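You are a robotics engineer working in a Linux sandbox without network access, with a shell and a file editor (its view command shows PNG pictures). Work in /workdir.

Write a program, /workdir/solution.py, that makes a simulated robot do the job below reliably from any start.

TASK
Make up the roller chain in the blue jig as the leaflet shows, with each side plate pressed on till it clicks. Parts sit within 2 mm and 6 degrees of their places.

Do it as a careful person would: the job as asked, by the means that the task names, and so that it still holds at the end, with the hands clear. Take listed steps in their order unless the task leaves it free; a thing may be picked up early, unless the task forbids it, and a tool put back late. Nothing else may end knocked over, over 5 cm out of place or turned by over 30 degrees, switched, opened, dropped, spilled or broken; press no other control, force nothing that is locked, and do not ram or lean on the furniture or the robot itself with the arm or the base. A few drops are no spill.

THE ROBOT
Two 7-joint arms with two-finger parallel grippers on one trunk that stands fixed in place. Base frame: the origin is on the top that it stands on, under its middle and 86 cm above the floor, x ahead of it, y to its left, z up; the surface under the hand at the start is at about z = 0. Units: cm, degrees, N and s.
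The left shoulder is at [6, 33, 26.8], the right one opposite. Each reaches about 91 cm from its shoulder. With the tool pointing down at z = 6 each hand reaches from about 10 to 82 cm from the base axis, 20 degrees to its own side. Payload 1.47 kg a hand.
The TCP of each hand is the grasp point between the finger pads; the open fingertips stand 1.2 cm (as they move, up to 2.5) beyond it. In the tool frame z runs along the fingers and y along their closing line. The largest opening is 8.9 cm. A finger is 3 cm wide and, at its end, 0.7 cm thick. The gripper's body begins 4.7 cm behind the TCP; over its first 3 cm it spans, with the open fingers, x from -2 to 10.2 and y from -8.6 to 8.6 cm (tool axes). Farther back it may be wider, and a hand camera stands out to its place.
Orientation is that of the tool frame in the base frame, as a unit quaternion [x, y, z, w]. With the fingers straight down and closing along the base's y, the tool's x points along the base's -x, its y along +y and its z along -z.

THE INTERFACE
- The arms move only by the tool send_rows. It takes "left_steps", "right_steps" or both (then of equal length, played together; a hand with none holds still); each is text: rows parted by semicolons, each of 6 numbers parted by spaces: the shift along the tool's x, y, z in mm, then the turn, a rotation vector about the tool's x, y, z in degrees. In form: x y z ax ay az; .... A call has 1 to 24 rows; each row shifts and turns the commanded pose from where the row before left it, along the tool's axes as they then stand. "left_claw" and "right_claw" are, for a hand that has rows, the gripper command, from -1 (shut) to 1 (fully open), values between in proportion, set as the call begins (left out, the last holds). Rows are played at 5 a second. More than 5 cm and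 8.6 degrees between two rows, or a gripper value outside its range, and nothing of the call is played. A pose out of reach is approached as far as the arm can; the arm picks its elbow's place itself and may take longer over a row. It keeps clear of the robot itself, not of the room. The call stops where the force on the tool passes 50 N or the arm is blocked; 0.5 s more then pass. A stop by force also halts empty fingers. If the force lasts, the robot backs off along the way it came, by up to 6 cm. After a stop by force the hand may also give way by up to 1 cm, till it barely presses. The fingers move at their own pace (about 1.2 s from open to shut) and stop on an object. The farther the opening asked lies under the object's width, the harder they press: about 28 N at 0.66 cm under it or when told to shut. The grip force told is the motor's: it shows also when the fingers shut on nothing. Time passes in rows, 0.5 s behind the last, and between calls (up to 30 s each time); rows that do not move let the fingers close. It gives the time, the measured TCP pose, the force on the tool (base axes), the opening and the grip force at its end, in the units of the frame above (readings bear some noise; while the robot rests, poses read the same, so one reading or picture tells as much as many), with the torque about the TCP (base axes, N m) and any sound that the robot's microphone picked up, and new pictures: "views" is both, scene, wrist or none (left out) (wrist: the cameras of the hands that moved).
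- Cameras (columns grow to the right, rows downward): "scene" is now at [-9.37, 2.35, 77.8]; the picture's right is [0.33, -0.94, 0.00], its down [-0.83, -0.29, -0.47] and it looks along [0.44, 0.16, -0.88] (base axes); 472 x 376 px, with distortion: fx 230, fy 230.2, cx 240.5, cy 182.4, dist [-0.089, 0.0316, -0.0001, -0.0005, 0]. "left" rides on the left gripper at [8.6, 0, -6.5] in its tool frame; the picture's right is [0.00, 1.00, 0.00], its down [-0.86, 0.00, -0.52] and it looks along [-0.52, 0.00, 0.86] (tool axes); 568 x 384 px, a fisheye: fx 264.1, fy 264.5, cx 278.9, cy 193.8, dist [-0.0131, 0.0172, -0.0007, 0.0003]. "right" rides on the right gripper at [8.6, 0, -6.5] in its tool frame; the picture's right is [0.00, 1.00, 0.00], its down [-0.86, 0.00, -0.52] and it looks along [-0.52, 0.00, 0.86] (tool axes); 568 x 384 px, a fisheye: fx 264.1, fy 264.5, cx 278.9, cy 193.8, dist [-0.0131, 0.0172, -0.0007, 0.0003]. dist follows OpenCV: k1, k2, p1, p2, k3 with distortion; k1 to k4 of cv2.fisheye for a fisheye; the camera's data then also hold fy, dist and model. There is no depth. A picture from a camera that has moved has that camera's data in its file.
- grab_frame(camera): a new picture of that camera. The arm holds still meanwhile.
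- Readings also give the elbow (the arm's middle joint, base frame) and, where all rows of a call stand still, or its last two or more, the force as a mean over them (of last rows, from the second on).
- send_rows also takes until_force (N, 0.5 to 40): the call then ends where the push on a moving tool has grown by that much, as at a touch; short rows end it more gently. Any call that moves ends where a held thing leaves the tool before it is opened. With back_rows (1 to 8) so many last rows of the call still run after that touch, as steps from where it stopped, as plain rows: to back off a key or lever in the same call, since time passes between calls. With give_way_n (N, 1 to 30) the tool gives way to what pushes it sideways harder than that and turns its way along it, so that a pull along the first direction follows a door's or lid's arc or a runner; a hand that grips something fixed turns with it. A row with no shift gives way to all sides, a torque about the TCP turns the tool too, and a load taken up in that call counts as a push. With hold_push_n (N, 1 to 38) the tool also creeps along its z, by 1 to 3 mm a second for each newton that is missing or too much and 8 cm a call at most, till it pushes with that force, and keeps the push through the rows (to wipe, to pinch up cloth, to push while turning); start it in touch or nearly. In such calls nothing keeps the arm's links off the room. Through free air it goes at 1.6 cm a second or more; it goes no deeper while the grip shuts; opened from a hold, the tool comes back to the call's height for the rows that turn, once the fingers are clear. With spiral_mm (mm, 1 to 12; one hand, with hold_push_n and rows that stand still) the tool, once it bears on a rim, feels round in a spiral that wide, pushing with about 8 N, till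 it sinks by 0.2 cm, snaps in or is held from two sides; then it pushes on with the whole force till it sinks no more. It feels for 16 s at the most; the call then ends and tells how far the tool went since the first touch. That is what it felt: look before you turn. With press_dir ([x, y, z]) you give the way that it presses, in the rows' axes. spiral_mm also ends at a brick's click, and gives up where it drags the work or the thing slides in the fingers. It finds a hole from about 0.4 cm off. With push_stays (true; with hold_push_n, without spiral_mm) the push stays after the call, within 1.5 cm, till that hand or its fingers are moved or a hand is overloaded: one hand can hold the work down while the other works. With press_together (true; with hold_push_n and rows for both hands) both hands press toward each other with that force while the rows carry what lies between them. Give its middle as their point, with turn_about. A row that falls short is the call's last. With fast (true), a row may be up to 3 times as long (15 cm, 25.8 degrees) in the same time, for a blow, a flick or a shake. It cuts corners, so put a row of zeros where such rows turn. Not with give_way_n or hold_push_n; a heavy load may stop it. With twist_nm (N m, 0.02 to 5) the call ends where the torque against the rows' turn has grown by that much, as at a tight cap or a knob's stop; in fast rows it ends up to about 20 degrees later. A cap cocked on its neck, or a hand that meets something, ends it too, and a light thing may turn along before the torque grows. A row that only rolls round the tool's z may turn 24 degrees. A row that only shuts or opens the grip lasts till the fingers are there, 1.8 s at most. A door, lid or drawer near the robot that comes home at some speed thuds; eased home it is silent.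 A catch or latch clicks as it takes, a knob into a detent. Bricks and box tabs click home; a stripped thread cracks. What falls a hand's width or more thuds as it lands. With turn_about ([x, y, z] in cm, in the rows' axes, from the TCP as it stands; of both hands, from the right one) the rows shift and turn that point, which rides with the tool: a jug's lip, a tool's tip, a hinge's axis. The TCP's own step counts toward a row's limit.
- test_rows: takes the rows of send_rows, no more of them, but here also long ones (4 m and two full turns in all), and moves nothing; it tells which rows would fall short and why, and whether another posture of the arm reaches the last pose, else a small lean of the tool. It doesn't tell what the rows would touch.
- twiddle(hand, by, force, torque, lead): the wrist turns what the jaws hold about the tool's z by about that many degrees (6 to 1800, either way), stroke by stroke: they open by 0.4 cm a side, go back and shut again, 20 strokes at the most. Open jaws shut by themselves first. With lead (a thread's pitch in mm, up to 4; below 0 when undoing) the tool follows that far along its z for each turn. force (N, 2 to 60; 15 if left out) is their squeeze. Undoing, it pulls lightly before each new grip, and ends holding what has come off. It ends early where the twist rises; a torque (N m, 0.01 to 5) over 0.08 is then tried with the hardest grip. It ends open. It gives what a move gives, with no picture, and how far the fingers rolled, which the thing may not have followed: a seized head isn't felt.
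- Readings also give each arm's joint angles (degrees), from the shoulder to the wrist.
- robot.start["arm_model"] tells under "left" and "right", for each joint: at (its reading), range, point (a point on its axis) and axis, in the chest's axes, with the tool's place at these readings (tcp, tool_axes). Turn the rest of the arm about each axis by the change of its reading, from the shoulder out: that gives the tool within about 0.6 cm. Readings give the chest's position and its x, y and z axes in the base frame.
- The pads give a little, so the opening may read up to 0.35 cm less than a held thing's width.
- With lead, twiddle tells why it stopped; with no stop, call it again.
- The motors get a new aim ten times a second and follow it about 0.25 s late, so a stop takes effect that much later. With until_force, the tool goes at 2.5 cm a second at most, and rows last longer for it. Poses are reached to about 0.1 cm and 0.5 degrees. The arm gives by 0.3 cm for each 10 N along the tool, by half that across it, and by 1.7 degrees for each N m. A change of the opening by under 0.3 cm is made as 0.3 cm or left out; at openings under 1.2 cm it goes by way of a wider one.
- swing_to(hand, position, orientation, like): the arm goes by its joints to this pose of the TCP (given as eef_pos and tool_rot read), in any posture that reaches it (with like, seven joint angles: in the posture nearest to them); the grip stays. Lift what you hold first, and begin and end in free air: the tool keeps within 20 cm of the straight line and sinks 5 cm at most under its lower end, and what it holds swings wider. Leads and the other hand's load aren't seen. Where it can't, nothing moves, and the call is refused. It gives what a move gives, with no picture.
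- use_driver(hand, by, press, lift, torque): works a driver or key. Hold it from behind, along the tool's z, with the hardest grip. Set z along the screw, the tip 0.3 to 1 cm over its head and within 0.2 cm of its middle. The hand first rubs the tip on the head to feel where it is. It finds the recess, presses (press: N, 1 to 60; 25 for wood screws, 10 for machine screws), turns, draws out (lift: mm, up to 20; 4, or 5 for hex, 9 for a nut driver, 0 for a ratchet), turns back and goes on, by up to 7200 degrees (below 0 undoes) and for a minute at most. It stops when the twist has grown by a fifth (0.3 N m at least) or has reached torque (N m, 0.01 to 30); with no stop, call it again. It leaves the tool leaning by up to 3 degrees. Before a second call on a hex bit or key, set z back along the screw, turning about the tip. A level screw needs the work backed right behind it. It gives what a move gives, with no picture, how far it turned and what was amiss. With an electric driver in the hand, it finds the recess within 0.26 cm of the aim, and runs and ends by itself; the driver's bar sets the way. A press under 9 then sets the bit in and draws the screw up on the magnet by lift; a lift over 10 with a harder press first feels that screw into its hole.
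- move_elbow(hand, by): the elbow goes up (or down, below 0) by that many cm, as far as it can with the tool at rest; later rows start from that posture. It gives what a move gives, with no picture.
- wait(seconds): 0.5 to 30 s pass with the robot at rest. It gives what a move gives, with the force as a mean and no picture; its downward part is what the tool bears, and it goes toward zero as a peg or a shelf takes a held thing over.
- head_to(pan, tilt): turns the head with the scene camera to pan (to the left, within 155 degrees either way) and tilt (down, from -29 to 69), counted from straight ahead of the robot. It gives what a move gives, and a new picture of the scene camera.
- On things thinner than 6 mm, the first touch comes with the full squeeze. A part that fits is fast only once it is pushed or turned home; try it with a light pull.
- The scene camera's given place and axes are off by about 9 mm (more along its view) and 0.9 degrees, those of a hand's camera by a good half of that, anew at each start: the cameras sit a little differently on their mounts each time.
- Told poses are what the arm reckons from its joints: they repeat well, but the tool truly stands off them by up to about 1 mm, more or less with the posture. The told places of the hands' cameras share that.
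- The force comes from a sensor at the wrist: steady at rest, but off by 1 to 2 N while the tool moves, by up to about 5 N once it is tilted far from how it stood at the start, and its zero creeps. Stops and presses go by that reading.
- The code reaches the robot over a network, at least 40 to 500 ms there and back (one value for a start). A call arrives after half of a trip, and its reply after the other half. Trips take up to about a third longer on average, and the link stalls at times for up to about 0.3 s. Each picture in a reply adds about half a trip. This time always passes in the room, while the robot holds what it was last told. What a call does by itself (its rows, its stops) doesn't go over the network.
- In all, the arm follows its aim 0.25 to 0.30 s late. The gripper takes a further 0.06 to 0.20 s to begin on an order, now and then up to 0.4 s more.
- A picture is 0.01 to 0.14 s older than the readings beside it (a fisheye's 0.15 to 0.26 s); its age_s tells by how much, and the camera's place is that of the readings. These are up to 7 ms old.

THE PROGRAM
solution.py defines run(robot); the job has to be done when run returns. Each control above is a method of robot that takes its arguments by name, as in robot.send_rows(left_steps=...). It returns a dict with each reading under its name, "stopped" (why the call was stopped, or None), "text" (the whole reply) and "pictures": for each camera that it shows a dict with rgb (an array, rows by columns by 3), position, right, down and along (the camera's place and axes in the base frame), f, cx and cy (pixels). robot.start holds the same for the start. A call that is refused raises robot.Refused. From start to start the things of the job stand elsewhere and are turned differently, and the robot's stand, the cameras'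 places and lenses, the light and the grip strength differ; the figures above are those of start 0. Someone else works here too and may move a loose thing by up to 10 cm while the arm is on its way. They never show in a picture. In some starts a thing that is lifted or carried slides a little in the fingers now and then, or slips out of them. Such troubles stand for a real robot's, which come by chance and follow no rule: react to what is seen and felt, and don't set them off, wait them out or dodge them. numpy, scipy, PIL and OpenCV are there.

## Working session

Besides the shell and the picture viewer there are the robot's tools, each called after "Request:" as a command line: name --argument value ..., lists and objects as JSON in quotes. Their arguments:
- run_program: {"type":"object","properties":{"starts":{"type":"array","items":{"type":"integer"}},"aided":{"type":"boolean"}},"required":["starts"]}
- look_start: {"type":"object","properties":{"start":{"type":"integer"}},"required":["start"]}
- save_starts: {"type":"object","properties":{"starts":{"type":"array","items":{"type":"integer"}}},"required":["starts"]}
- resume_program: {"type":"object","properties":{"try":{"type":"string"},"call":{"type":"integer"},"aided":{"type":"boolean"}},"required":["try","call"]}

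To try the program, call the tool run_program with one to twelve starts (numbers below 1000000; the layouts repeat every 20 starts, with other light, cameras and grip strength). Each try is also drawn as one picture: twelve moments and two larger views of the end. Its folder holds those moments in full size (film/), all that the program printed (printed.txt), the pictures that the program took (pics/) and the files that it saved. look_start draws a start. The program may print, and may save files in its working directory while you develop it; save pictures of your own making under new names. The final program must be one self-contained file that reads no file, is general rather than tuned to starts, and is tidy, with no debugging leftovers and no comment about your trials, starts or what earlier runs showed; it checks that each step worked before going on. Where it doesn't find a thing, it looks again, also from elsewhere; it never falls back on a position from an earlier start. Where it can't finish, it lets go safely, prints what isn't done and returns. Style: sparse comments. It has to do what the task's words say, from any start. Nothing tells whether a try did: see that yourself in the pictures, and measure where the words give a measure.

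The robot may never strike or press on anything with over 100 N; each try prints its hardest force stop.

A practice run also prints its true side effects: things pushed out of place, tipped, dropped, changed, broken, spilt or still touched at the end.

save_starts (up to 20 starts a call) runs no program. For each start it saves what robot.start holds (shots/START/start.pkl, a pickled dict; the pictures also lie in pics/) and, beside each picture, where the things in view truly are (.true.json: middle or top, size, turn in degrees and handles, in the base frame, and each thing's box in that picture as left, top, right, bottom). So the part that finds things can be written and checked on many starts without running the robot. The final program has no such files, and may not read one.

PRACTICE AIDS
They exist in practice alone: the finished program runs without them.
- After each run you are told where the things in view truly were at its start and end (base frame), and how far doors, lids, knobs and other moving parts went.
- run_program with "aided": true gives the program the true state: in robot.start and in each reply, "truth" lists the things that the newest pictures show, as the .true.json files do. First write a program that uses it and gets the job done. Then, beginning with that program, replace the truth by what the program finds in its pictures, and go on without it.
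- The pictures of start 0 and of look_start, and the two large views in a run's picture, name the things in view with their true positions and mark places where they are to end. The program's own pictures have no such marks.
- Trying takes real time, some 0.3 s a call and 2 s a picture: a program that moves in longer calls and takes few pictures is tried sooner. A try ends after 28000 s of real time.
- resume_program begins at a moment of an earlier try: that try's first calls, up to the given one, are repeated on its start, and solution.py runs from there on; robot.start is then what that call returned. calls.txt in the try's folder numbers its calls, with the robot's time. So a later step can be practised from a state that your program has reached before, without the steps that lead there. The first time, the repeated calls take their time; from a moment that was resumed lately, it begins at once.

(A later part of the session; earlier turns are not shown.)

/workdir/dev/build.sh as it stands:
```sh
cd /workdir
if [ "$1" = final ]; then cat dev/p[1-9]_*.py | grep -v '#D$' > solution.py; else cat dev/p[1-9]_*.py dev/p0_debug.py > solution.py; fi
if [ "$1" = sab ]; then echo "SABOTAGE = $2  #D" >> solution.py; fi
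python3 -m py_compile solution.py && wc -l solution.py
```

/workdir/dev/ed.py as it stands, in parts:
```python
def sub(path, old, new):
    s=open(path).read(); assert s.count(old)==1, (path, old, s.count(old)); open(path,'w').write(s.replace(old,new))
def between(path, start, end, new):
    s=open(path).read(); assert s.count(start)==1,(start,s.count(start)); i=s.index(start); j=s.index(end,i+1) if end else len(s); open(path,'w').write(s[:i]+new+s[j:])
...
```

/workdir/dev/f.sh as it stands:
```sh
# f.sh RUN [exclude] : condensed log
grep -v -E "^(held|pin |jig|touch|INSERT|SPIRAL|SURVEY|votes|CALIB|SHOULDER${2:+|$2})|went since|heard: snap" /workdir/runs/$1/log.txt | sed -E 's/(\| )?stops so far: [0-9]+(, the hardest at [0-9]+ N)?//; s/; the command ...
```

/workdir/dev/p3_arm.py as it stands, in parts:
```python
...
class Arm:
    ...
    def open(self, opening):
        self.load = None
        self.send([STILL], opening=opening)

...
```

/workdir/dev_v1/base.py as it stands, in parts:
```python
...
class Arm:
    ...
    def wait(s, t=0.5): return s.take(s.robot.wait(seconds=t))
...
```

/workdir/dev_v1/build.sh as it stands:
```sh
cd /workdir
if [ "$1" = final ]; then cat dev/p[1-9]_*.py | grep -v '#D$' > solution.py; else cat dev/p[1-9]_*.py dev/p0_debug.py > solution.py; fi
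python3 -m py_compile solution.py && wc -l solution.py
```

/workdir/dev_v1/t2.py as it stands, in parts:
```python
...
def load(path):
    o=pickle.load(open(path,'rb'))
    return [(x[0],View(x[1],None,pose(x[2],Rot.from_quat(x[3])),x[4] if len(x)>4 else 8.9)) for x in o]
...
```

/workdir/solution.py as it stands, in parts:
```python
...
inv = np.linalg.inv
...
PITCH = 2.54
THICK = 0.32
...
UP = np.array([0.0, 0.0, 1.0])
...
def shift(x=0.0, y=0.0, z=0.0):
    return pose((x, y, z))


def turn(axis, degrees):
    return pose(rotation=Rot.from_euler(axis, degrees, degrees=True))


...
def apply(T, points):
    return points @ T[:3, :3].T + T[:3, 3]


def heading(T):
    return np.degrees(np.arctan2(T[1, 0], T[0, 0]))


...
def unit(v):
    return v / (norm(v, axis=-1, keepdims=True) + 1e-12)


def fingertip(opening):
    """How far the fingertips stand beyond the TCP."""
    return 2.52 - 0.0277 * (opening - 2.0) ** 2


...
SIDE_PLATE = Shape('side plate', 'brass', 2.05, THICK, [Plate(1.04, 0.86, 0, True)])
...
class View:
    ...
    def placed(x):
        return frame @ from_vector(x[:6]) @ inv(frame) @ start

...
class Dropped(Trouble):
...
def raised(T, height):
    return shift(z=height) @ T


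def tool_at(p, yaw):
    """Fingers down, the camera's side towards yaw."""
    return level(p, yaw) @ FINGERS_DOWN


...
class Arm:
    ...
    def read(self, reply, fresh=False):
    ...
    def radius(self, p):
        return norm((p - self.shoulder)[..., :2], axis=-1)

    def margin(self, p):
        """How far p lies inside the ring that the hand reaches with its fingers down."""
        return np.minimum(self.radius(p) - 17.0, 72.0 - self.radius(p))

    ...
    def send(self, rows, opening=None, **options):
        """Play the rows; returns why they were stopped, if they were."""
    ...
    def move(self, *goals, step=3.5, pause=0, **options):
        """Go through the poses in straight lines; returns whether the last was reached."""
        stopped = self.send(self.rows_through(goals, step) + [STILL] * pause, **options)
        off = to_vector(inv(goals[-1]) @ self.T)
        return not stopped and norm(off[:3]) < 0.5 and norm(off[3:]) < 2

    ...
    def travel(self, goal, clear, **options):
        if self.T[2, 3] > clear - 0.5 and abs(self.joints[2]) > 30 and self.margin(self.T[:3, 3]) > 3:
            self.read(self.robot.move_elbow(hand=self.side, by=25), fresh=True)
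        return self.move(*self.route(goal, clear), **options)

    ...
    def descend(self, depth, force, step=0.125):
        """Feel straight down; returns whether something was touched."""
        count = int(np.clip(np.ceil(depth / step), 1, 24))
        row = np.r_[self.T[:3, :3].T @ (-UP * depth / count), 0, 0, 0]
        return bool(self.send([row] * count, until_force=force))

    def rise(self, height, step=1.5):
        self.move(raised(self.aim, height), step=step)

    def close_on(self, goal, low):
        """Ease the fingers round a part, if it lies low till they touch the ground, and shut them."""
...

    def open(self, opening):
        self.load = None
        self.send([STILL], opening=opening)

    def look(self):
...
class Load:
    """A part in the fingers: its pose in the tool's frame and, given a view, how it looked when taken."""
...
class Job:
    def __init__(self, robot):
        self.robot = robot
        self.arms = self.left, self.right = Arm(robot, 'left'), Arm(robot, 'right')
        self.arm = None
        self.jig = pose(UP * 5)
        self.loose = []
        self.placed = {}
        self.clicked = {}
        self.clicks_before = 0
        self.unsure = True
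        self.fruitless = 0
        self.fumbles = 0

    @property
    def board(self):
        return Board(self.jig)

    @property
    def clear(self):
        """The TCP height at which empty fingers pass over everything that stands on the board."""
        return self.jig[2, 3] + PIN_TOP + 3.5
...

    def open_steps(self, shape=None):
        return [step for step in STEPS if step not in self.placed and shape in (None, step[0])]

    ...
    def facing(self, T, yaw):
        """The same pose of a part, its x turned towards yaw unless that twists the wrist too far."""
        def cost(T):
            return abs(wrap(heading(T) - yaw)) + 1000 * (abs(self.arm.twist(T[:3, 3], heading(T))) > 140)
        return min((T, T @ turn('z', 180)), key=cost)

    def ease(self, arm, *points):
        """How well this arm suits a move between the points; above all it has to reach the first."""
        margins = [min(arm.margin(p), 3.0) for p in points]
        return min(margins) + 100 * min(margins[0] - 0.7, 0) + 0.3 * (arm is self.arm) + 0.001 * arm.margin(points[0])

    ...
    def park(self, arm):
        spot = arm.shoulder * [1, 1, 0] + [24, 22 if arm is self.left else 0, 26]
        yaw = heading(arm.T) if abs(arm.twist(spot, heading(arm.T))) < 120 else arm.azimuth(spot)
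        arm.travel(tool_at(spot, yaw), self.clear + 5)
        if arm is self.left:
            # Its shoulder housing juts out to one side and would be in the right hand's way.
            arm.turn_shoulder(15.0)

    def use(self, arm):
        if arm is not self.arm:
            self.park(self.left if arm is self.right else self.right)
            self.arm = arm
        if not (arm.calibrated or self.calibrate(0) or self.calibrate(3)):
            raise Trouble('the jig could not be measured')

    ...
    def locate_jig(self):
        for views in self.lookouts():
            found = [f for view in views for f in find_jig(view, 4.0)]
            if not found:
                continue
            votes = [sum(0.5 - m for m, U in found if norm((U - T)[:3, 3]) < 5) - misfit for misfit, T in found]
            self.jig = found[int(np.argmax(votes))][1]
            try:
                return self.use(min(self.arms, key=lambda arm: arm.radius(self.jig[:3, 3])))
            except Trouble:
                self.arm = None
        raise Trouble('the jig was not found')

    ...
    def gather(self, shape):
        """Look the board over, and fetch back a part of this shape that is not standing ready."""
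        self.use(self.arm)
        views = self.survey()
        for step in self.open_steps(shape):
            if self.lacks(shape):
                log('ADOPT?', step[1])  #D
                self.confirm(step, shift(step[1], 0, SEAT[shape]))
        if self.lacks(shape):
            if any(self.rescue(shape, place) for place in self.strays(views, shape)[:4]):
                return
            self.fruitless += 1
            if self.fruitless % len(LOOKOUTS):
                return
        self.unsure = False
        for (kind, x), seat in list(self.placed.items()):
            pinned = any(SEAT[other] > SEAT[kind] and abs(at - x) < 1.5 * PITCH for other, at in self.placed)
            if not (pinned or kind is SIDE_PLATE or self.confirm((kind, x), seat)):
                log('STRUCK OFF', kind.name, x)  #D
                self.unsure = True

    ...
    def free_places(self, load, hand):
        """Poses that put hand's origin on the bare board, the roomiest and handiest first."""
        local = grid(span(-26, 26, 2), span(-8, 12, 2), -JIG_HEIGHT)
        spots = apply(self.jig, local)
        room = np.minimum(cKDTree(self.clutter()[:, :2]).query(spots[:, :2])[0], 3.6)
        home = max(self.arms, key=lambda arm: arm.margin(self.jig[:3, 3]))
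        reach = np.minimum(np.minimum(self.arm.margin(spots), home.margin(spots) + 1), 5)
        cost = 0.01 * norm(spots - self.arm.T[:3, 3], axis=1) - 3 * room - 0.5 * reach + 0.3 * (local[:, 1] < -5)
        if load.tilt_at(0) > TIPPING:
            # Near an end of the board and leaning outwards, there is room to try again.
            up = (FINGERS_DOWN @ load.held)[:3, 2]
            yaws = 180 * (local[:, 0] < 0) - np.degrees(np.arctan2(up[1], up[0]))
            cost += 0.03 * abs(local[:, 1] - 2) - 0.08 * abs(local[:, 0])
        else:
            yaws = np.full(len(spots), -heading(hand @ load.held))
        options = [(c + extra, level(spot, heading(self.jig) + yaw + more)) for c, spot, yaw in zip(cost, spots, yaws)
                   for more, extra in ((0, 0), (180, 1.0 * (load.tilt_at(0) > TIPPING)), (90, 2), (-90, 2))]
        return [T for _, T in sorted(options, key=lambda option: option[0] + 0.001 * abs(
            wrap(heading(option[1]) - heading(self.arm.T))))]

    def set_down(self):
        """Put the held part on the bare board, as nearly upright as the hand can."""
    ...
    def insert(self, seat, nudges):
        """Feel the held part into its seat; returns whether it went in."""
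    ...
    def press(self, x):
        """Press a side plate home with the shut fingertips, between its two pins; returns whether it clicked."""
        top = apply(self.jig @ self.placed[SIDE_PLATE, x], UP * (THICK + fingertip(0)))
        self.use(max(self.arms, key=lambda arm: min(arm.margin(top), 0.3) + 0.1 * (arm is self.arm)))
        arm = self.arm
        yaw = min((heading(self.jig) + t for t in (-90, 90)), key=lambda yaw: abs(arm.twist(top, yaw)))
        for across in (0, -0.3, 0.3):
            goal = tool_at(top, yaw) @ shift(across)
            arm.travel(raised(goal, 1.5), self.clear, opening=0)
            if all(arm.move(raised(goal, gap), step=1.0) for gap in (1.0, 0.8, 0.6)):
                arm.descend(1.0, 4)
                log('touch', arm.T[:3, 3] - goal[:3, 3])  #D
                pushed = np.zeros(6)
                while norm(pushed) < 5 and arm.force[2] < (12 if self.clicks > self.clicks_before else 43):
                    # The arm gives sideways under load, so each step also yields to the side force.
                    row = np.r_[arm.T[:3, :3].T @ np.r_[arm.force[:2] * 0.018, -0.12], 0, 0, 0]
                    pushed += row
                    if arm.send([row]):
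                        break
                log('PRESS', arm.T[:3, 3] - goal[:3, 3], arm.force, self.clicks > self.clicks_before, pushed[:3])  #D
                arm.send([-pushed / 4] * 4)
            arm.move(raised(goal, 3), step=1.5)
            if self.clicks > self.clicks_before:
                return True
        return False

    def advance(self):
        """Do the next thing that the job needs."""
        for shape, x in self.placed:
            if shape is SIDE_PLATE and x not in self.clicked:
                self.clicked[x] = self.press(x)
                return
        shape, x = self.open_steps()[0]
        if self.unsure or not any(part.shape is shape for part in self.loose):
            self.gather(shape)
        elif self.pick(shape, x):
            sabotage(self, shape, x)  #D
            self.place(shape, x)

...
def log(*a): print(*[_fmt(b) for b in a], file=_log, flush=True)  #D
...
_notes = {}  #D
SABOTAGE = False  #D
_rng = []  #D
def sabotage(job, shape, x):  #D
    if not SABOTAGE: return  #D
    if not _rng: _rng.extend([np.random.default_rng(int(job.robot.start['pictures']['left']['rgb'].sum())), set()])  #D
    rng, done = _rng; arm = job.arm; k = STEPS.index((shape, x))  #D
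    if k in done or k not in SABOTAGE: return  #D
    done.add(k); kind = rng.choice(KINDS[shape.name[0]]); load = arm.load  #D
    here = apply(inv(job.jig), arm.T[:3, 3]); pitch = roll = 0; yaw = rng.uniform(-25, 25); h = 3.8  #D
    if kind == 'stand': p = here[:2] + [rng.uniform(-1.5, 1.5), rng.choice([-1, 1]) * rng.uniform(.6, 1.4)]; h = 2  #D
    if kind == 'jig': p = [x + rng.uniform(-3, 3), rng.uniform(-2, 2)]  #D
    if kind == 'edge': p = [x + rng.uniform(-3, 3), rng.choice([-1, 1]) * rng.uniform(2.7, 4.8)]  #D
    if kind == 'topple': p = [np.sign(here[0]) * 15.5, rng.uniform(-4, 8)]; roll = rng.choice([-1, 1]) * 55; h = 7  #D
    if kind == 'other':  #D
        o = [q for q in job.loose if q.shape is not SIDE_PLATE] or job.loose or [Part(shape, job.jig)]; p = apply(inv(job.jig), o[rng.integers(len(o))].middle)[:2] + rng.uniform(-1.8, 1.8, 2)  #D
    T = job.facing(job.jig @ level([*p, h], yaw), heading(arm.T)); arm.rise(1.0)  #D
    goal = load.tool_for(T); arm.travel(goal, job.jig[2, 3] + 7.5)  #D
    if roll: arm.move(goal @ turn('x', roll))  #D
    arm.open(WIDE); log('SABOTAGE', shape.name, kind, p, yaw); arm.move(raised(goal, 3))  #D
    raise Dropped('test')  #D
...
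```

```bash
cd /workdir && for s in 100 102; do echo "=== $s"; sh dev/f.sh 015_start$s "placed|PRESS"; done
```

```text
=== 100
v13 part p [19.99 -4.56 -1.49 -0.00 -0.00 -175.93] [0.85 0.81] lean 0.44
v15 SLID
v15 SET DOWN [-14.00 6.00 -1.50 0.00 0.00 179.84] pitch 0 short -0.05
v17 part p [-13.95 5.93 -1.57 0.00 0.00 179.90] [0.82 0.88] lean 0.64
v23 part p [21.24 2.47 -1.52 -0.01 -0.04 174.16] [0.82 0.83] lean 0.58
v24   NOTE t=154.7 move [29.63 36.64 13.35] stopped in row 6 (left hand): the held thing left the tool
v24 DROPPED
v30 part p [17.93 2.27 -1.49 -0.01 -0.04 173.93] [0.83 0.82] lean 0.68
v36 part p [20.02 9.46 -1.54 0.03 -0.02 3.18] [0.78 0.80] lean 0.06
v36   NOTE t=227.6 move [21.86 40.97 10.12] left hand out of reach, approached as far as the arm can: row 2 (row 2: the arm would meet the robot's bod
v36 GRAB FAILED [0.03 -0.02 3.59] 2.29
v36 AWKWARD
v39 askew pin link [20.05 9.45 0.11] tilt 0.61 up [-0.01 0.00 1.00] scores [0.78
v39 pinch 12 merit 0.55 yaw 93.45 pitch 0.00 along -0.00 room 0.25 bite 0.60 skew 9.67 askew 25.00 w 0.80
v39 pinched 0.79 [0.03 0.04 -0.00]
v39 SET DOWN [-14.00 8.00 -1.50 0.04 0.05 -179.80] pitch 0 short -0.02
v46 part p [-13.95 7.99 -1.56 0.04 0.05 -179.91] [0.83 0.82] lean 0.27
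v52 part r [-19.94 -7.02 -1.55 -0.12 -0.08 177.03] [0.88 0.90] lean 0.49
v58 part r [-21.94 -1.05 -1.52 0.13 0.06 -175.04] [0.86 0.90] lean 0.54
v60 SLID
v60 SET DOWN [-14.00 8.00 -1.50 -0.13 -0.06 179.96] pitch 0 short 0.22
v62 part r [-14.12 7.80 -1.57 -0.13 -0.06 179.46] [0.93 0.90] lean 0.29
v68 part r [-19.90 4.95 -1.58 0.05 0.03 -177.96] [0.88 0.91] lean 0.34
v74 part r [-21.89 10.96 -1.59 -0.05 -0.05 175.00] [0.93 0.93] lean 0.06
v80 part s [-8.39 10.48 -0.75 0.09 0.06 -179.93] [0.95 0.83] lean 1.01
v95 part s [0.03 10.47 -0.78 0.00 0.00 -0.10] [0.93 0.85] lean 0.27
v101 part s [8.62 10.48 -0.76 -0.01 -0.03 -0.25] [0.94 0.87] lean 0.28
=== 102
v13 part p [20.08 -4.54 -1.55 -0.00 -0.00 -175.92] [0.91 0.87] lean 0.41
v19 part p [21.28 2.51 -1.49 -0.09 -0.04 174.15] [0.88 0.86] lean 0.63
v24 gone
v31 part p [23.79 1.37 -1.57 0.03 0.02 -2.02] [0.84 0.83] lean 0.38
v32   NOTE t=219.4 move [36.21 21.63 13.25] stopped in row 13 (left hand): the held thing left the tool
v32 DROPPED
v35 ADOPT? 5.08
v36 strays [4.53 -2.33 1.00] [-5.00 0.00 1.00]
v39 askew pin link [3.53 -2.13 0.63] tilt 103.63 up [0.94 -0.23 -0.24] scores [0.88
v39 pinch 11 merit -2.15 yaw -12.63 pitch -0.00 along 0.60 room 0.25 bite 0.39 skew 5.44 askew 103.63 w 3.36
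v39 pinched 3.33 [0.06 -0.04 0.02]
v39 SET DOWN [26.00 2.00 -1.50 0.03 0.02 1.00] pitch 0 short -0.07
v42 ADOPT? 5.08
v43 strays [26.00 2.01 -0.51] [-5.00 0.00 1.00] 
v46 askew pin link [26.10 1.93 -0.81] tilt 101.90 up [-0.02 0.98 -0.21] scores [0.73
v46 pinch 16 merit -0.70 yaw 91.30 pitch -24.00 along -1.80 room 0.25 bite 0.37 skew 1.00 askew 25.00 w 4.61
v46 pinched 4.51 [-0.04 0.07 -0.02]
v46   NOTE t=390.5 move [34.44 46.11 8.06] stopped in row 1 (left hand): the held thing left the tool
v46 DROPPED
v49 ADOPT? 5.08
v50 strays [25.49 0.98 -0.51] [-5.00 0.00 1.00] 
v53 askew pin link [25.53 0.85 -0.83] tilt 101.56 up [0.01 0.98 -0.20] scores [0.76
v53 pinch 16 merit -0.22 yaw 89.34 pitch -24.00 along -1.80 room 0.25 bite 0.53 skew 0.38 askew 25.00 w 4.61
v53 pinched 4.51 [0.08 0.05 0.09]
v53   NOTE t=469.2 move [35.09 45.15 12.47] stopped in row 7 (left hand): the held thing left the tool
v53 DROPPED
v56 ADOPT? 5.08
v57 strays [16.80 2.06 -0.50] [-5.00 0.00 1.00] 
v60 askew pin link [16.43 1.99 -0.78] tilt 101.85 up [-0.06 -0.98 -0.21] scores [0.69
v60 pinch 15 merit -0.80 yaw -92.78 pitch -24.00 along -1.80 room 0.23 bite 0.40 skew 1.86 askew 25.00 w 4.62
v60 pinched 4.51 [-0.02 -0.04 0.02]
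v60 SET DOWN [26.00 2.00 -1.50 0.03 0.02 0.86] pitch 55 short 0.10
v67 part p [25.44 1.82 -1.52 0.04 -0.00 72.65] [0.82 0.64] lean 1.18
v73 part r [-19.93 5.02 -1.49 -0.08 0.07 -178.22] [0.95 0.91] lean 0.37
v79 part r [-21.95 -1.06 -1.51 -0.06 0.10 -174.63] [0.89 0.92] lean 0.63
v87 part r [-19.93 -7.04 -1.56 0.02 -0.06 177.16] [0.94 0.95] lean 0.35
v89 SLID
v89 SET DOWN [14.00 6.00 -1.50 0.02 -0.06 179.96] pitch 0 short 0.27
v91 part r [13.93 5.94 -1.52 0.02 -0.06 179.20] [0.94 0.90] lean 0.39
v97 part r [-21.90 11.02 -1.55 -0.05 -0.06 175.00] [0.95 0.91] lean 0.42
v103 part s [-8.44 10.51 -0.75 0.09 0.07 -179.49] [0.94 0.78] lean 1.48
v109 part s [0.05 10.47 -0.75 0.10 0.07 -179.76] [0.95 0.83] lean 0.13
v124 part s [8.51 10.52 -0.75 0.00 0.00 0.08] [0.95 0.86] lean 0.96
```

```bash
cd /workdir && for s in 106 108 109 111; do echo "=== $s"; sh dev/f.sh 015_start$s "placed|PRESS"; done
```

```text
=== 106
v13 part p [20.04 -4.53 -1.55 -0.00 -0.00 -176.12] [0.79 0.84] lean 0.45
v19 part p [21.24 2.45 -1.52 -0.11 -0.03 173.89] [0.79 0.01] lean 0.75
v19 AWKWARD
v22 askew pin link [26.28 9.20 0.10] tilt 0.93 up [-0.01 0.01 1.00] scores [0.86
v22 pinch 16 merit 0.55 yaw 175.98 pitch -0.00 along -0.00 room 0.25 bite 0.60 skew 3.26 askew 25.00 w 3.34
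v22 pinched 3.33 [0.04 -0.01 0.02]
v22 SET DOWN [26.00 12.00 -1.50 0.07 -0.05 -90.11] pitch 0 short -0.05
v28 part p [20.03 9.47 -1.46 0.12 0.02 -177.05] [0.74 0.85] lean 0.39
v34 part p [26.01 12.01 -1.49 0.01 -0.04 0.12] [0.78 0.87] lean 0.62
v40 part r [-20.00 5.03 -1.56 0.14 0.04 -178.06] [0.93 0.91] lean 0.39
v46 part r [-21.99 -0.94 -1.58 0.01 0.04 -175.13] [0.92 0.90] lean 0.13
v52 part r [-19.97 -6.86 -1.53 0.04 -0.03 176.82] [0.92 0.89] lean 0.16
v58 part r [-21.88 11.17 -1.53 0.02 -0.04 174.77] [0.94 0.90] lean 0.24
v64 part s [-8.44 10.62 -0.70 0.07 -0.04 179.92] [0.93 0.81] lean 0.88
v70 part s [0.07 10.58 -0.73 0.03 -0.05 179.85] [0.95 0.85] lean 0.58
v76 part s [8.67 10.51 -0.77 0.05 -0.05 179.91] [0.93 0.82] lean 0.84
=== 108
v13 part p [20.03 -4.47 -1.53 -0.00 -0.00 -175.67] [0.73 0.72] lean 0.58
v19 part p [21.21 2.54 -1.53 0.02 -0.00 -6.08] [0.75 0.77] lean 0.82
v25 part p [20.00 9.53 -1.50 0.05 -0.02 2.90] [0.72 0.71] lean 0.58
v31 part r [-19.93 -6.99 -1.58 -0.09 -0.13 177.00] [0.82 0.84] lean 0.71
v31 GRAB FAILED [-0.01 -0.06 -0.00] 3.87
v31 AWKWARD
v34 askew roller link [-12.34 -6.13 -0.42] tilt 0.65 up [-0.01 0.01 1.00] scores [0.83
v34 pinch 14 merit 0.55 yaw 177.93 pitch -0.00 along -0.00 room 0.25 bite 0.60 skew 0.34 askew 25.00 w 4.94
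v34 pinched 4.93 [0.07 -0.01 0.00]
v34 SET DOWN [-16.00 -4.00 -1.50 0.11 0.02 -89.88] pitch 0 short -0.07
v42 part r [-16.05 -4.02 -1.57 -0.10 -0.13 180.00] [0.81 0.81] lean 0.67
v48 part r [-21.94 -1.01 -1.60 0.12 0.04 -175.24] [0.76 0.82] lean 0.52
v54 part r [-19.92 4.99 -1.57 0.07 0.05 -177.96] [0.84 0.84] lean 0.52
v60 part r [-21.92 10.97 -1.54 0.00 -0.07 174.86] [0.81 0.86] lean 0.77
v66 part s [-8.45 10.50 -0.75 0.05 -0.11 179.93] [0.93 0.82] lean 0.39
v81 part s [0.07 10.51 -0.78 0.00 0.00 -0.08] [0.94 0.84] lean 0.43
v87 part s [8.60 10.51 -0.75 0.01 -0.01 -0.20] [0.96 0.89] lean 0.92
=== 109
v12 gone
v17 part p [21.24 2.55 -1.57 0.00 0.00 173.93] [0.80 0.86] lean 0.66
v23 part p [26.46 -5.77 -1.56 0.05 0.02 4.38] [0.78 0.72] lean 0.83
v29 part p [19.97 9.50 -1.52 0.02 0.01 3.28] [0.81 0.84] lean 0.88
v35 part r [-19.97 5.03 -1.52 0.10 -0.04 -178.11] [0.94 0.87] lean 0.38
v41 part r [-21.93 -1.02 -1.52 -0.03 -0.03 -175.08] [0.93 0.91] lean 0.18
v47 part r [-19.90 -7.01 -1.52 0.11 0.03 176.91] [0.93 0.88] lean 0.36
v49 SLID
v49 SET DOWN [14.00 6.00 -1.50 -0.12 -0.03 -179.99] pitch 0 short 0.20
v51 part r [13.91 5.99 -1.57 0.12 0.03 179.03] [0.91 0.91] lean 0.18
v57 part r [-21.90 11.02 -1.47 0.10 0.03 174.81] [0.90 0.88] lean 0.46
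v63 part s [-8.40 10.51 -0.75 0.05 -0.00 179.88] [0.95 0.84] lean 0.57
v69 part s [0.07 10.50 -0.75 0.02 -0.01 179.89] [0.96 0.87] lean 0.58
v70   NOTE t=523.5 move [28.44 22.23 12.27] stopped in row 5 (left hand): the held thing left the tool
v70 DROPPED
v77 part s [-1.10 9.13 -1.00 -0.02 0.01 -179.01] [0.58 0.63] lean 3.65
v77 NO ROOM
v77 AWKWARD
v80 askew side plate [-1.09 9.20 -0.93] tilt 29.50 up [0.49 0.00 0.87] scores [0.85
v80 pinch 14 merit -0.35 yaw -1.71 pitch 0.00 along 1.20 room 0.25 bite 0.35 skew 1.28 askew 25.00 w 4.62
v80 pinched 4.53 [0.14 0.03 -0.06]
v80 SET DOWN [-14.00 8.00 -1.50 -0.00 0.01 -89.57] pitch 10 short 0.04
v87 part s [-13.95 8.00 -1.54 -0.02 0.01 -179.41] [0.94 0.95] lean 0.77
v88   NOTE t=659.8 move [28.27 7.03 6.76] stopped in row 2 (left hand): the held thing left the tool
v88 DROPPED
v95 part s [-14.00 7.41 -1.57 0.02 -0.01 176.74] [0.96 0.96] lean 0.57
v110 part s [8.63 10.52 -0.72 0.00 0.00 -0.08] [0.93 0.83] lean 1.75
=== 111
v13 part p [20.04 -4.50 -1.55 -0.00 -0.00 -175.88] [0.74 0.80] lean 0.87
v19 part p [21.22 2.52 -1.52 -0.07 -0.05 174.14] [0.76 0.77] lean 0.93
v20   NOTE t=120.2 move [35.13 33.05 13.29] stopped in row 8 (left hand): the held thing left the tool
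v20 DROPPED
v26 part p [16.89 1.84 -1.51 -0.07 -0.05 176.40] [0.79 0.76] lean 0.55
v32 part p [19.99 9.51 -1.55 0.02 -0.02 3.08] [0.81 0.76] lean 0.37
v38 part r [-19.96 5.02 -1.53 -0.01 0.04 -178.11] [0.85 0.89] lean 0.57
v44 part r [-21.96 -0.99 -1.61 0.08 0.05 -174.81] [0.88 0.90] lean 0.44
v45   NOTE t=276.0 move [36.99 6.38 12.79] stopped in row 7 (left hand): the held thing left the tool
v45 DROPPED
v48 ADOPT? -2.54
v49 ADOPT? 2.54
v50 ADOPT? 7.62
v51 strays [-19.51 -2.48 -0.52] [-5.00 0.00 1.00] 
v54 askew roller link [-19.81 -2.71 -0.38] tilt 89.49 up [0.47 -0.88 0.01] scores [0.83
v54 pinch 13 merit -0.41 yaw 118.15 pitch -12.00 along 1.80 room 0.24 bite 0.44 skew 1.61 askew 25.00 w 4.93
v54 pinched 4.91 [-0.00 0.02 0.05]
v54 SET DOWN [-26.00 2.00 -1.50 0.08 0.05 -179.99] pitch 55 short -0.09
v62 part r [-19.99 -7.04 -1.61 -0.08 -0.05 177.02] [0.92 0.88] lean 0.53
v68 part r [-21.97 10.98 -1.57 -0.02 -0.04 174.82] [0.88 0.87] lean 0.56
v74 part r [-25.87 2.10 -1.57 0.01 0.05 -92.78] [0.92 0.92] lean 0.45
v75   NOTE t=484.0 move [34.29 -3.49 12.75] stopped in row 4 (left hand): the held thing left the tool
v75 DROPPED
v83 part r [-25.73 1.93 -1.54 0.01 0.05 -90.92] [0.88 0.91] lean 0.49
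v89 part s [-8.47 10.53 -0.79 0.10 -0.07 179.87] [0.93 0.82] lean 0.76
v95 part s [0.00 10.51 -0.79 -0.00 0.07 -179.91] [0.94 0.82] lean 0.41
v101 part s [8.59 10.51 -0.79 -0.03 0.07 -179.94] [0.95 0.83] lean 0.37
```

```bash
cd /workdir && python3 -c "
import pickle,glob,numpy as np
d=pickle.load(open(sorted(glob.glob('shots/*/start.pkl'))[0],'rb'))
for s in ('left','right'):
    m=d['arm_model'][s]
    print(s)
    for k,v in m.items(): print(' ',k,np.round(np.array(v,float),1).tolist())
"; cat dev/ed.py; grep -n -E "touch|PRESS" runs/013_start17/log.txt | cut -c1-120; grep -n -E "touch" runs/015_start102/log.txt | cut -c1-120; grep -E "^jig" runs/015_start102/log.txt | cut -c1-100
```

```text
left
  at [-35.6, -21.0, 3.9, 116.2, 1.4, 84.7, 147.9]
  range [[-175.0, 175.0], [-116.0, 118.0], [-175.0, 175.0], [-3.0, 181.0], [-175.0, 175.0], [-95.0, 178.0], [-175.0, 175.0]]
  point [[6.0, 33.0, 0.0], [6.0, 33.0, 0.0], [-2.5, 26.9, 27.4], [1.6, 29.4, 29.2], [31.2, 47.8, 33.8], [31.2, 47.8, 33.8], [37.7, 51.8, 24.1]]
  axis [[0.0, 0.0, -1.0], [-0.6, 0.8, 0.0], [0.3, 0.2, -0.9], [-0.5, 0.8, 0.0], [-0.8, -0.5, 0.1], [-0.5, 0.8, -0.0], [0.0, 0.0, 1.0]]
  slides [0.0, 0.0, 0.0, 0.0, 0.0, 0.0, 0.0]
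  tcp [37.7, 51.8, 9.1]
  tool_axes [[-1.0, 0.0, 0.0], [0.0, 1.0, -0.0], [-0.0, -0.0, -1.0]]
right
  at [50.1, -5.6, 4.3, 99.8, 0.4, 85.8, -125.7]
  range [[-175.0, 175.0], [-116.0, 118.0], [-175.0, 175.0], [-3.0, 181.0], [-175.0, 175.0], [-95.0, 178.0], [-175.0, 175.0]]
  point [[6.0, -33.0, 0.0], [6.0, -33.0, 0.0], [4.2, -35.2, 29.2], [7.2, -31.0, 29.7], [27.4, -2.7, 34.9], [27.4, -2.7, 34.9], [31.8, 3.5, 25.2]]
  axis [[0.0, 0.0, 1.0], [-0.8, 0.6, 0.0], [-0.1, -0.1, 1.0], [-0.8, 0.6, -0.0], [0.6, 0.8, -0.1], [-0.8, 0.6, 0.0], [-0.0, 0.0, -1.0]]
  slides [0.0, 0.0, 0.0, 0.0, 0.0, 0.0, 0.0]
  tcp [31.8, 3.5, 10.2]
  tool_axes [[-1.0, -0.0, 0.0], [-0.0, 1.0, 0.0], [-0.0, 0.0, -1.0]]
def sub(path, old, new):
    s=open(path).read(); assert s.count(old)==1, (path, old, s.count(old)); open(path,'w').write(s.replace(old,new))
def between(path, start, end, new):
    s=open(path).read(); assert s.count(start)==1,(start,s.count(start)); i=s.index(start); j=s.index(end,i+1) if end else len(s); open(path,'w').write(s[:i]+new+s[j:])
A='/workdir/dev/p3_arm.py'; J='/workdir/dev/p4_job.py'; F='/workdir/dev/p2_find.py'; V='/workdir/dev/p1_vision.py'; D='/workdir/dev/p0_debug.py'
77:  NOTE t=349.7 insert [36.28 20.87 7.67] the left tool went since the first touch: [-0.16, -0.11, -0.32] | stopped in
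240:touch [0.04 -0.03 0.07]
241:PRESS [0.05 -0.02 0.04] [-5.30 2.80 46.20] False [-0.84 -0.53 2.27]
242:touch [0.02 0.00 0.05]
243:PRESS [0.05 0.01 0.02] [-4.10 2.90 46.20] False [-0.90 -0.57 2.38]
244:touch [0.07 -0.03 0.06]
245:PRESS [0.09 -0.01 0.04] [-4.30 2.40 45.30] False [-0.82 -0.56 2.27]
258:touch [0.04 -0.02 0.21]
260:PRESS [0.06 0.00 0.03] [-5.00 0.80 26.10] True [-0.41 -0.20 1.32]
313:touch [0.04 -0.03 0.19]
315:PRESS [0.02 -0.05 0.05] [-1.10 -2.20 21.30] True [-0.29 0.47 1.92]
25:  NOTE t=117.1 insert [36.26 16.00 7.65] the left tool went since the first touch: [-0.21, -0.07, -0.32] | stopped in
206:  NOTE t=876.5 insert [36.31 28.66 7.32] the left tool went since the first touch: [-0.14, -0.08, -1.53] | stopped i
222:touch [0.02 0.05 0.29]
237:touch [0.05 -0.02 0.30]
263:touch [0.03 -0.01 -0.00]
jig [0.01 -0.03 -0.01 -0.02 0.06 -0.06] [0.77 0.78]
jig [-0.06 0.07 0.01 -0.01 -0.08 -0.05] [0.79 0.71]
jig [-0.01 -0.03 -0.03 -0.01 -0.04 0.10] [0.82 0.77]
jig [-0.01 0.02 0.04 -0.02 0.01 -0.16] [0.61 0.53]
jig [-0.01 0.02 -0.01 0.02 0.03 0.24] [0.63 0.62]
jig [0.01 -0.02 0.00 0.01 -0.01 -0.12] [0.66 0.60]
jig [-0.04 -0.02 0.01 -0.00 0.05 0.03] [0.71 0.57]
jig [0.07 -0.01 0.00 -0.01 0.03 0.04] [0.87 0.64]
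jig [0.01 0.02 -0.02 0.01 0.00 -0.14] [0.99 0.96]
jig [-0.06 -0.02 0.01 0.01 -0.01 0.02] [0.95 0.99]
jig [-0.03 0.01 -0.01 0.00 -0.06 0.01] [0.97 0.99]
```

View /workdir/runs/015_start100/film.png

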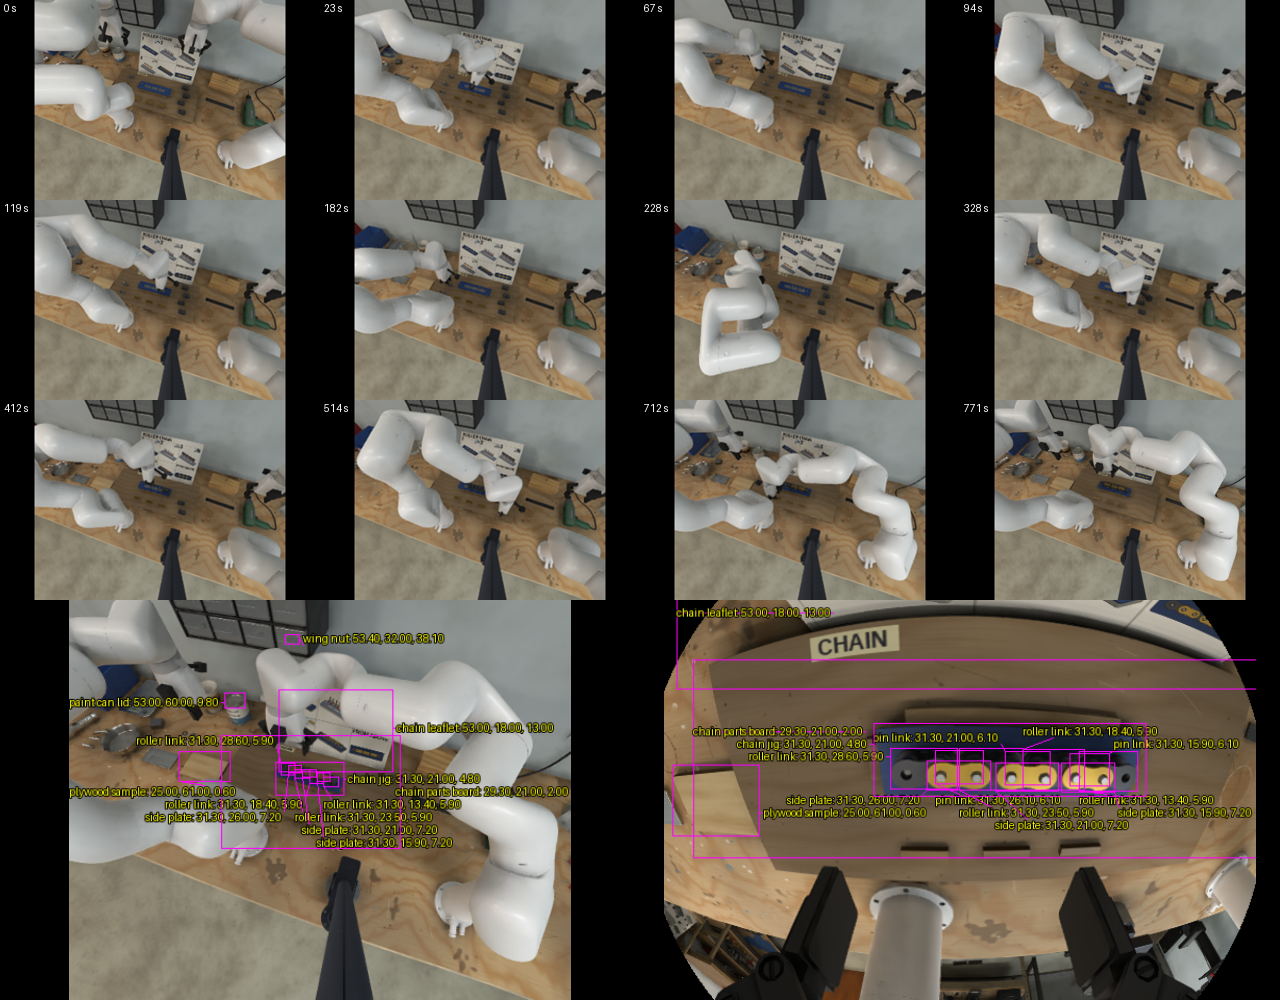

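```bash
cd /workdir && cp -r dev dev_v2 && cat > /tmp/e1.py <<'EOF'
import sys; sys.path.insert(0,'/workdir/dev')
from ed import *
sub(J,"""        self.fumbles = 0

    @property
    def board(self):""","""        self.fumbles = 0
        self.turnings = 0

    @property
    def home(self):
        return min(self.arms, key=lambda arm: arm.radius(self.jig[:3, 3]))

    @property
    def board(self):""")
sub(J,"""    def open_steps(self, shape=None):""","""    def other(self, arm):
        return self.left if arm is self.right else self.right

    def open_steps(self, shape=None):""")
sub(J,"""        return min(margins) + 100 * min(margins[0] - 0.7, 0) + 0.3 * (arm is self.arm) + 0.001 * arm.margin(points[0])""",
"""        ready = arm is self.arm and arm.calibrated
        return min(margins) + 100 * min(margins[0] - 0.7, 0) + 0.3 * ready + 0.2 * (arm is self.home)""")
sub(J,"self.park(self.left if arm is self.right else self.right)","self.park(self.other(arm))")
sub(J,"return self.use(min(self.arms, key=lambda arm: arm.radius(self.jig[:3, 3])))","return self.use(self.home)")
sub(J,"        self.use(self.arm)\n","        self.use(self.home)\n")
sub(J,"""        home = max(self.arms, key=lambda arm: arm.margin(self.jig[:3, 3]))
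        reach = np.minimum(np.minimum(self.arm.margin(spots), home.margin(spots) + 1), 5)""",
"""        reach = np.minimum(np.minimum(self.arm.margin(spots), self.home.margin(spots) + 1), 5)""")
sub(J,"""        top = apply(self.jig @ self.placed[SIDE_PLATE, x], UP * (THICK + fingertip(0)))
""","""        seat = self.placed[SIDE_PLATE, x]
        top = apply(self.jig @ seat, UP * (THICK + fingertip(0)))
""")
sub(J,"""                arm.send([-pushed / 4] * 4)
""","""                self.placed[SIDE_PLATE, x] = raised(seat, arm.T[2, 3] - goal[2, 3])
                arm.send([-pushed / 4] * 4)
""")
between(J,"    def advance(self):","        shape, x = self.open_steps()[0]\n",'''    def take_off(self, x):
        """Draw a side plate off its pins, if it comes freely; returns whether it is now in the fingers."""
        arm, width = self.arm, SIDE_PLATE.width
        T = self.facing(self.jig @ self.placed[SIDE_PLATE, x], heading(arm.T))
        for gap in (0.08, 0.16):
            goal = tool_at(T[:3, 3] + UP * (gap + fingertip(width)), heading(T))
            arm.travel(raised(goal, 1.5), self.clear, opening=width + 1.2)
            unladen = arm.weigh()
            if arm.close_on(goal, False) and abs(arm.opening - width) < 0.15:
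                load = Load(SIDE_PLATE, arm.T, T)
                arm.rise(0.5, step=0.1)
                log('TAKE OFF', arm.opening, arm.T[:3, 3] - goal[:3, 3], unladen, arm.weigh())  #D
                if arm.weigh() < unladen + 1.2 and arm.opening > width - 0.2:
                    del self.placed[SIDE_PLATE, x]
                    arm.load = load
                    arm.rise(1.0, step=0.25)
                    return True
                arm.descend(0.5, 3)
            log('NOT TAKEN OFF', arm.opening, arm.T[:3, 3] - goal[:3, 3])  #D
            arm.open(width + 1.2)
        arm.rise(3)
        return False

    def hand_over(self):
        """Pass the held plate to the other hand, which meets it head on and so has it the other way up."""
        giver, taker, length = self.arm, self.other(self.arm), PITCH + SIDE_PLATE.width
        spot = (giver.shoulder + taker.shoulder) / 2 + [24, 0, 24]
        across = unit(taker.shoulder - giver.shoulder)
        rests = {giver: tool_at(spot - 16 * across, 90 * across[1]), taker: tool_at(spot + 22 * across, 0)}
        giver.travel(rests[giver], self.clear + 5)
        try:
            taker.travel(rests[taker], self.clear + 5, opening=length + 2.4)
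            giver.move(tool_at(spot, 90 * across[1]) @ turn('y', 90))
            T = giver.T @ giver.load.held
            behind = T @ shift(z=THICK + 0.3 - fingertip(length))
            goal = max((behind @ turn('z', angle) for angle in (-90, 90)), key=lambda T: T[0, 0])
            if taker.move(goal @ shift(z=-4)) and taker.close_on(goal, False) and taker.opening > length - 0.4:
                log('HANDED', taker.opening, inv(goal) @ taker.T, taker.force, giver.joints, taker.joints)  #D
                taker.look()  #D
                giver.open(length)
                self.arm, taker.load = taker, Load(SIDE_PLATE, taker.T, T)
            else:
                log('NOT HANDED', taker.opening, inv(goal) @ taker.T, taker.force, giver.joints, taker.joints)  #D
                taker.open(length + 2.4)
        finally:
            idle = self.other(self.arm)
            idle.move(idle.aim @ shift(z=-4), rests[idle])
            self.park(idle)
            self.arm.move(rests[self.arm])

    def fasten(self, x):
        """Press a side plate home. One that will not click may be upside down, so it is turned over."""
        clicked = self.press(x)
        if clicked or self.turnings >= 4 or not self.take_off(x):
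            self.clicked[x] = clicked
            return
        self.turnings += 1
        self.unsure = True
        self.hand_over()
        self.set_down()

    def advance(self):
        """Do the next thing that the job needs."""
        for shape, x in self.placed:
            if shape is SIDE_PLATE and x not in self.clicked:
                return self.fasten(x)
''')
sub(A,"""    def open(self, opening):""","""    def weigh(self):
        self.read(self.robot.wait(seconds=0.5))
        return -self.force[2]

    def open(self, opening):""")
sub(D,"""    done.add(k); kind =""","""    if FLIP:  #D
        done.add(k); arm.rise(1.0); job.unsure = True; log('SABOTAGE flip'); job.hand_over(); job.set_down(); raise Dropped('test')  #D
    done.add(k); kind =""")
sub(D,"SABOTAGE = False  #D","SABOTAGE = FLIP = False  #D")
EOF
python3 /tmp/e1.py && sh dev/build.sh sab "(7,)" && echo "FLIP = True  #D" >> solution.py && tail -3 solution.py; head -5 runs/015_start107/calls.txt; grep -n "part s" -B3 runs/015_start107/log.txt | head -20
```

```text
1516 solution.py
KINDS = dict(p=['jig', 'edge', 'topple', 'other'], r=['jig', 'jig', 'edge', 'topple', 'other'], s=['stand', 'stand', 'jig', 'edge'])  #D
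SABOTAGE = (7,)  #D
FLIP = True  #D
1 5.4 s send_rows
2 10.8 s send_rows
3 13.3 s send_rows
4 14.4 s wait
5 14.4 s grab_frame
100-placed r [0.03 0.04 -0.05 0.00 0.00 0.35] 0.79 share 0.94
101-  view 54 t=312.9 pick left w 3.56 q 25 -38 13 170 11 47 -60
102-  view 55 t=315.6 locate left w 3.56 q 27 -25 20 163 13 40 -53
103:part s [-8.46 10.55 -0.71 0.03 0.13 -179.84] [0.95 0.82] lean 0.64
--
115-PRESS [0.07 -0.06 -0.00] [-3.60 1.50 25.50] True [-0.33 -0.17 1.32]
116-  view 60 t=362.2 pick left w 3.60 q 22 -50 -4 176 -4 53 -68
117-  view 61 t=364.9 locate left w 3.60 q 30 -38 1 173 1 45 -59
118:part s [0.03 10.47 -0.87 0.07 0.15 -179.60] [0.89 0.78] lean 0.29
--
130-PRESS [-0.04 -0.01 0.02] [-2.20 1.00 20.00] True [-0.47 -0.20 1.20]
131-  view 66 t=411.3 pick left w 3.60 q 11 -56 -21 177 -20 58 -79
132-  view 67 t=413.8 locate left w 3.60 q 20 -51 -14 178 -14 53 -69
133:part s [8.52 10.54 -0.75 0.05 0.15 -179.70] [0.91 0.82] lean 1.19
```

```bash
cd /workdir && sh dev/build.sh sab "(7,9)" && echo "FLIP = True  #D" >> solution.py
```

```text
1516 solution.py
```

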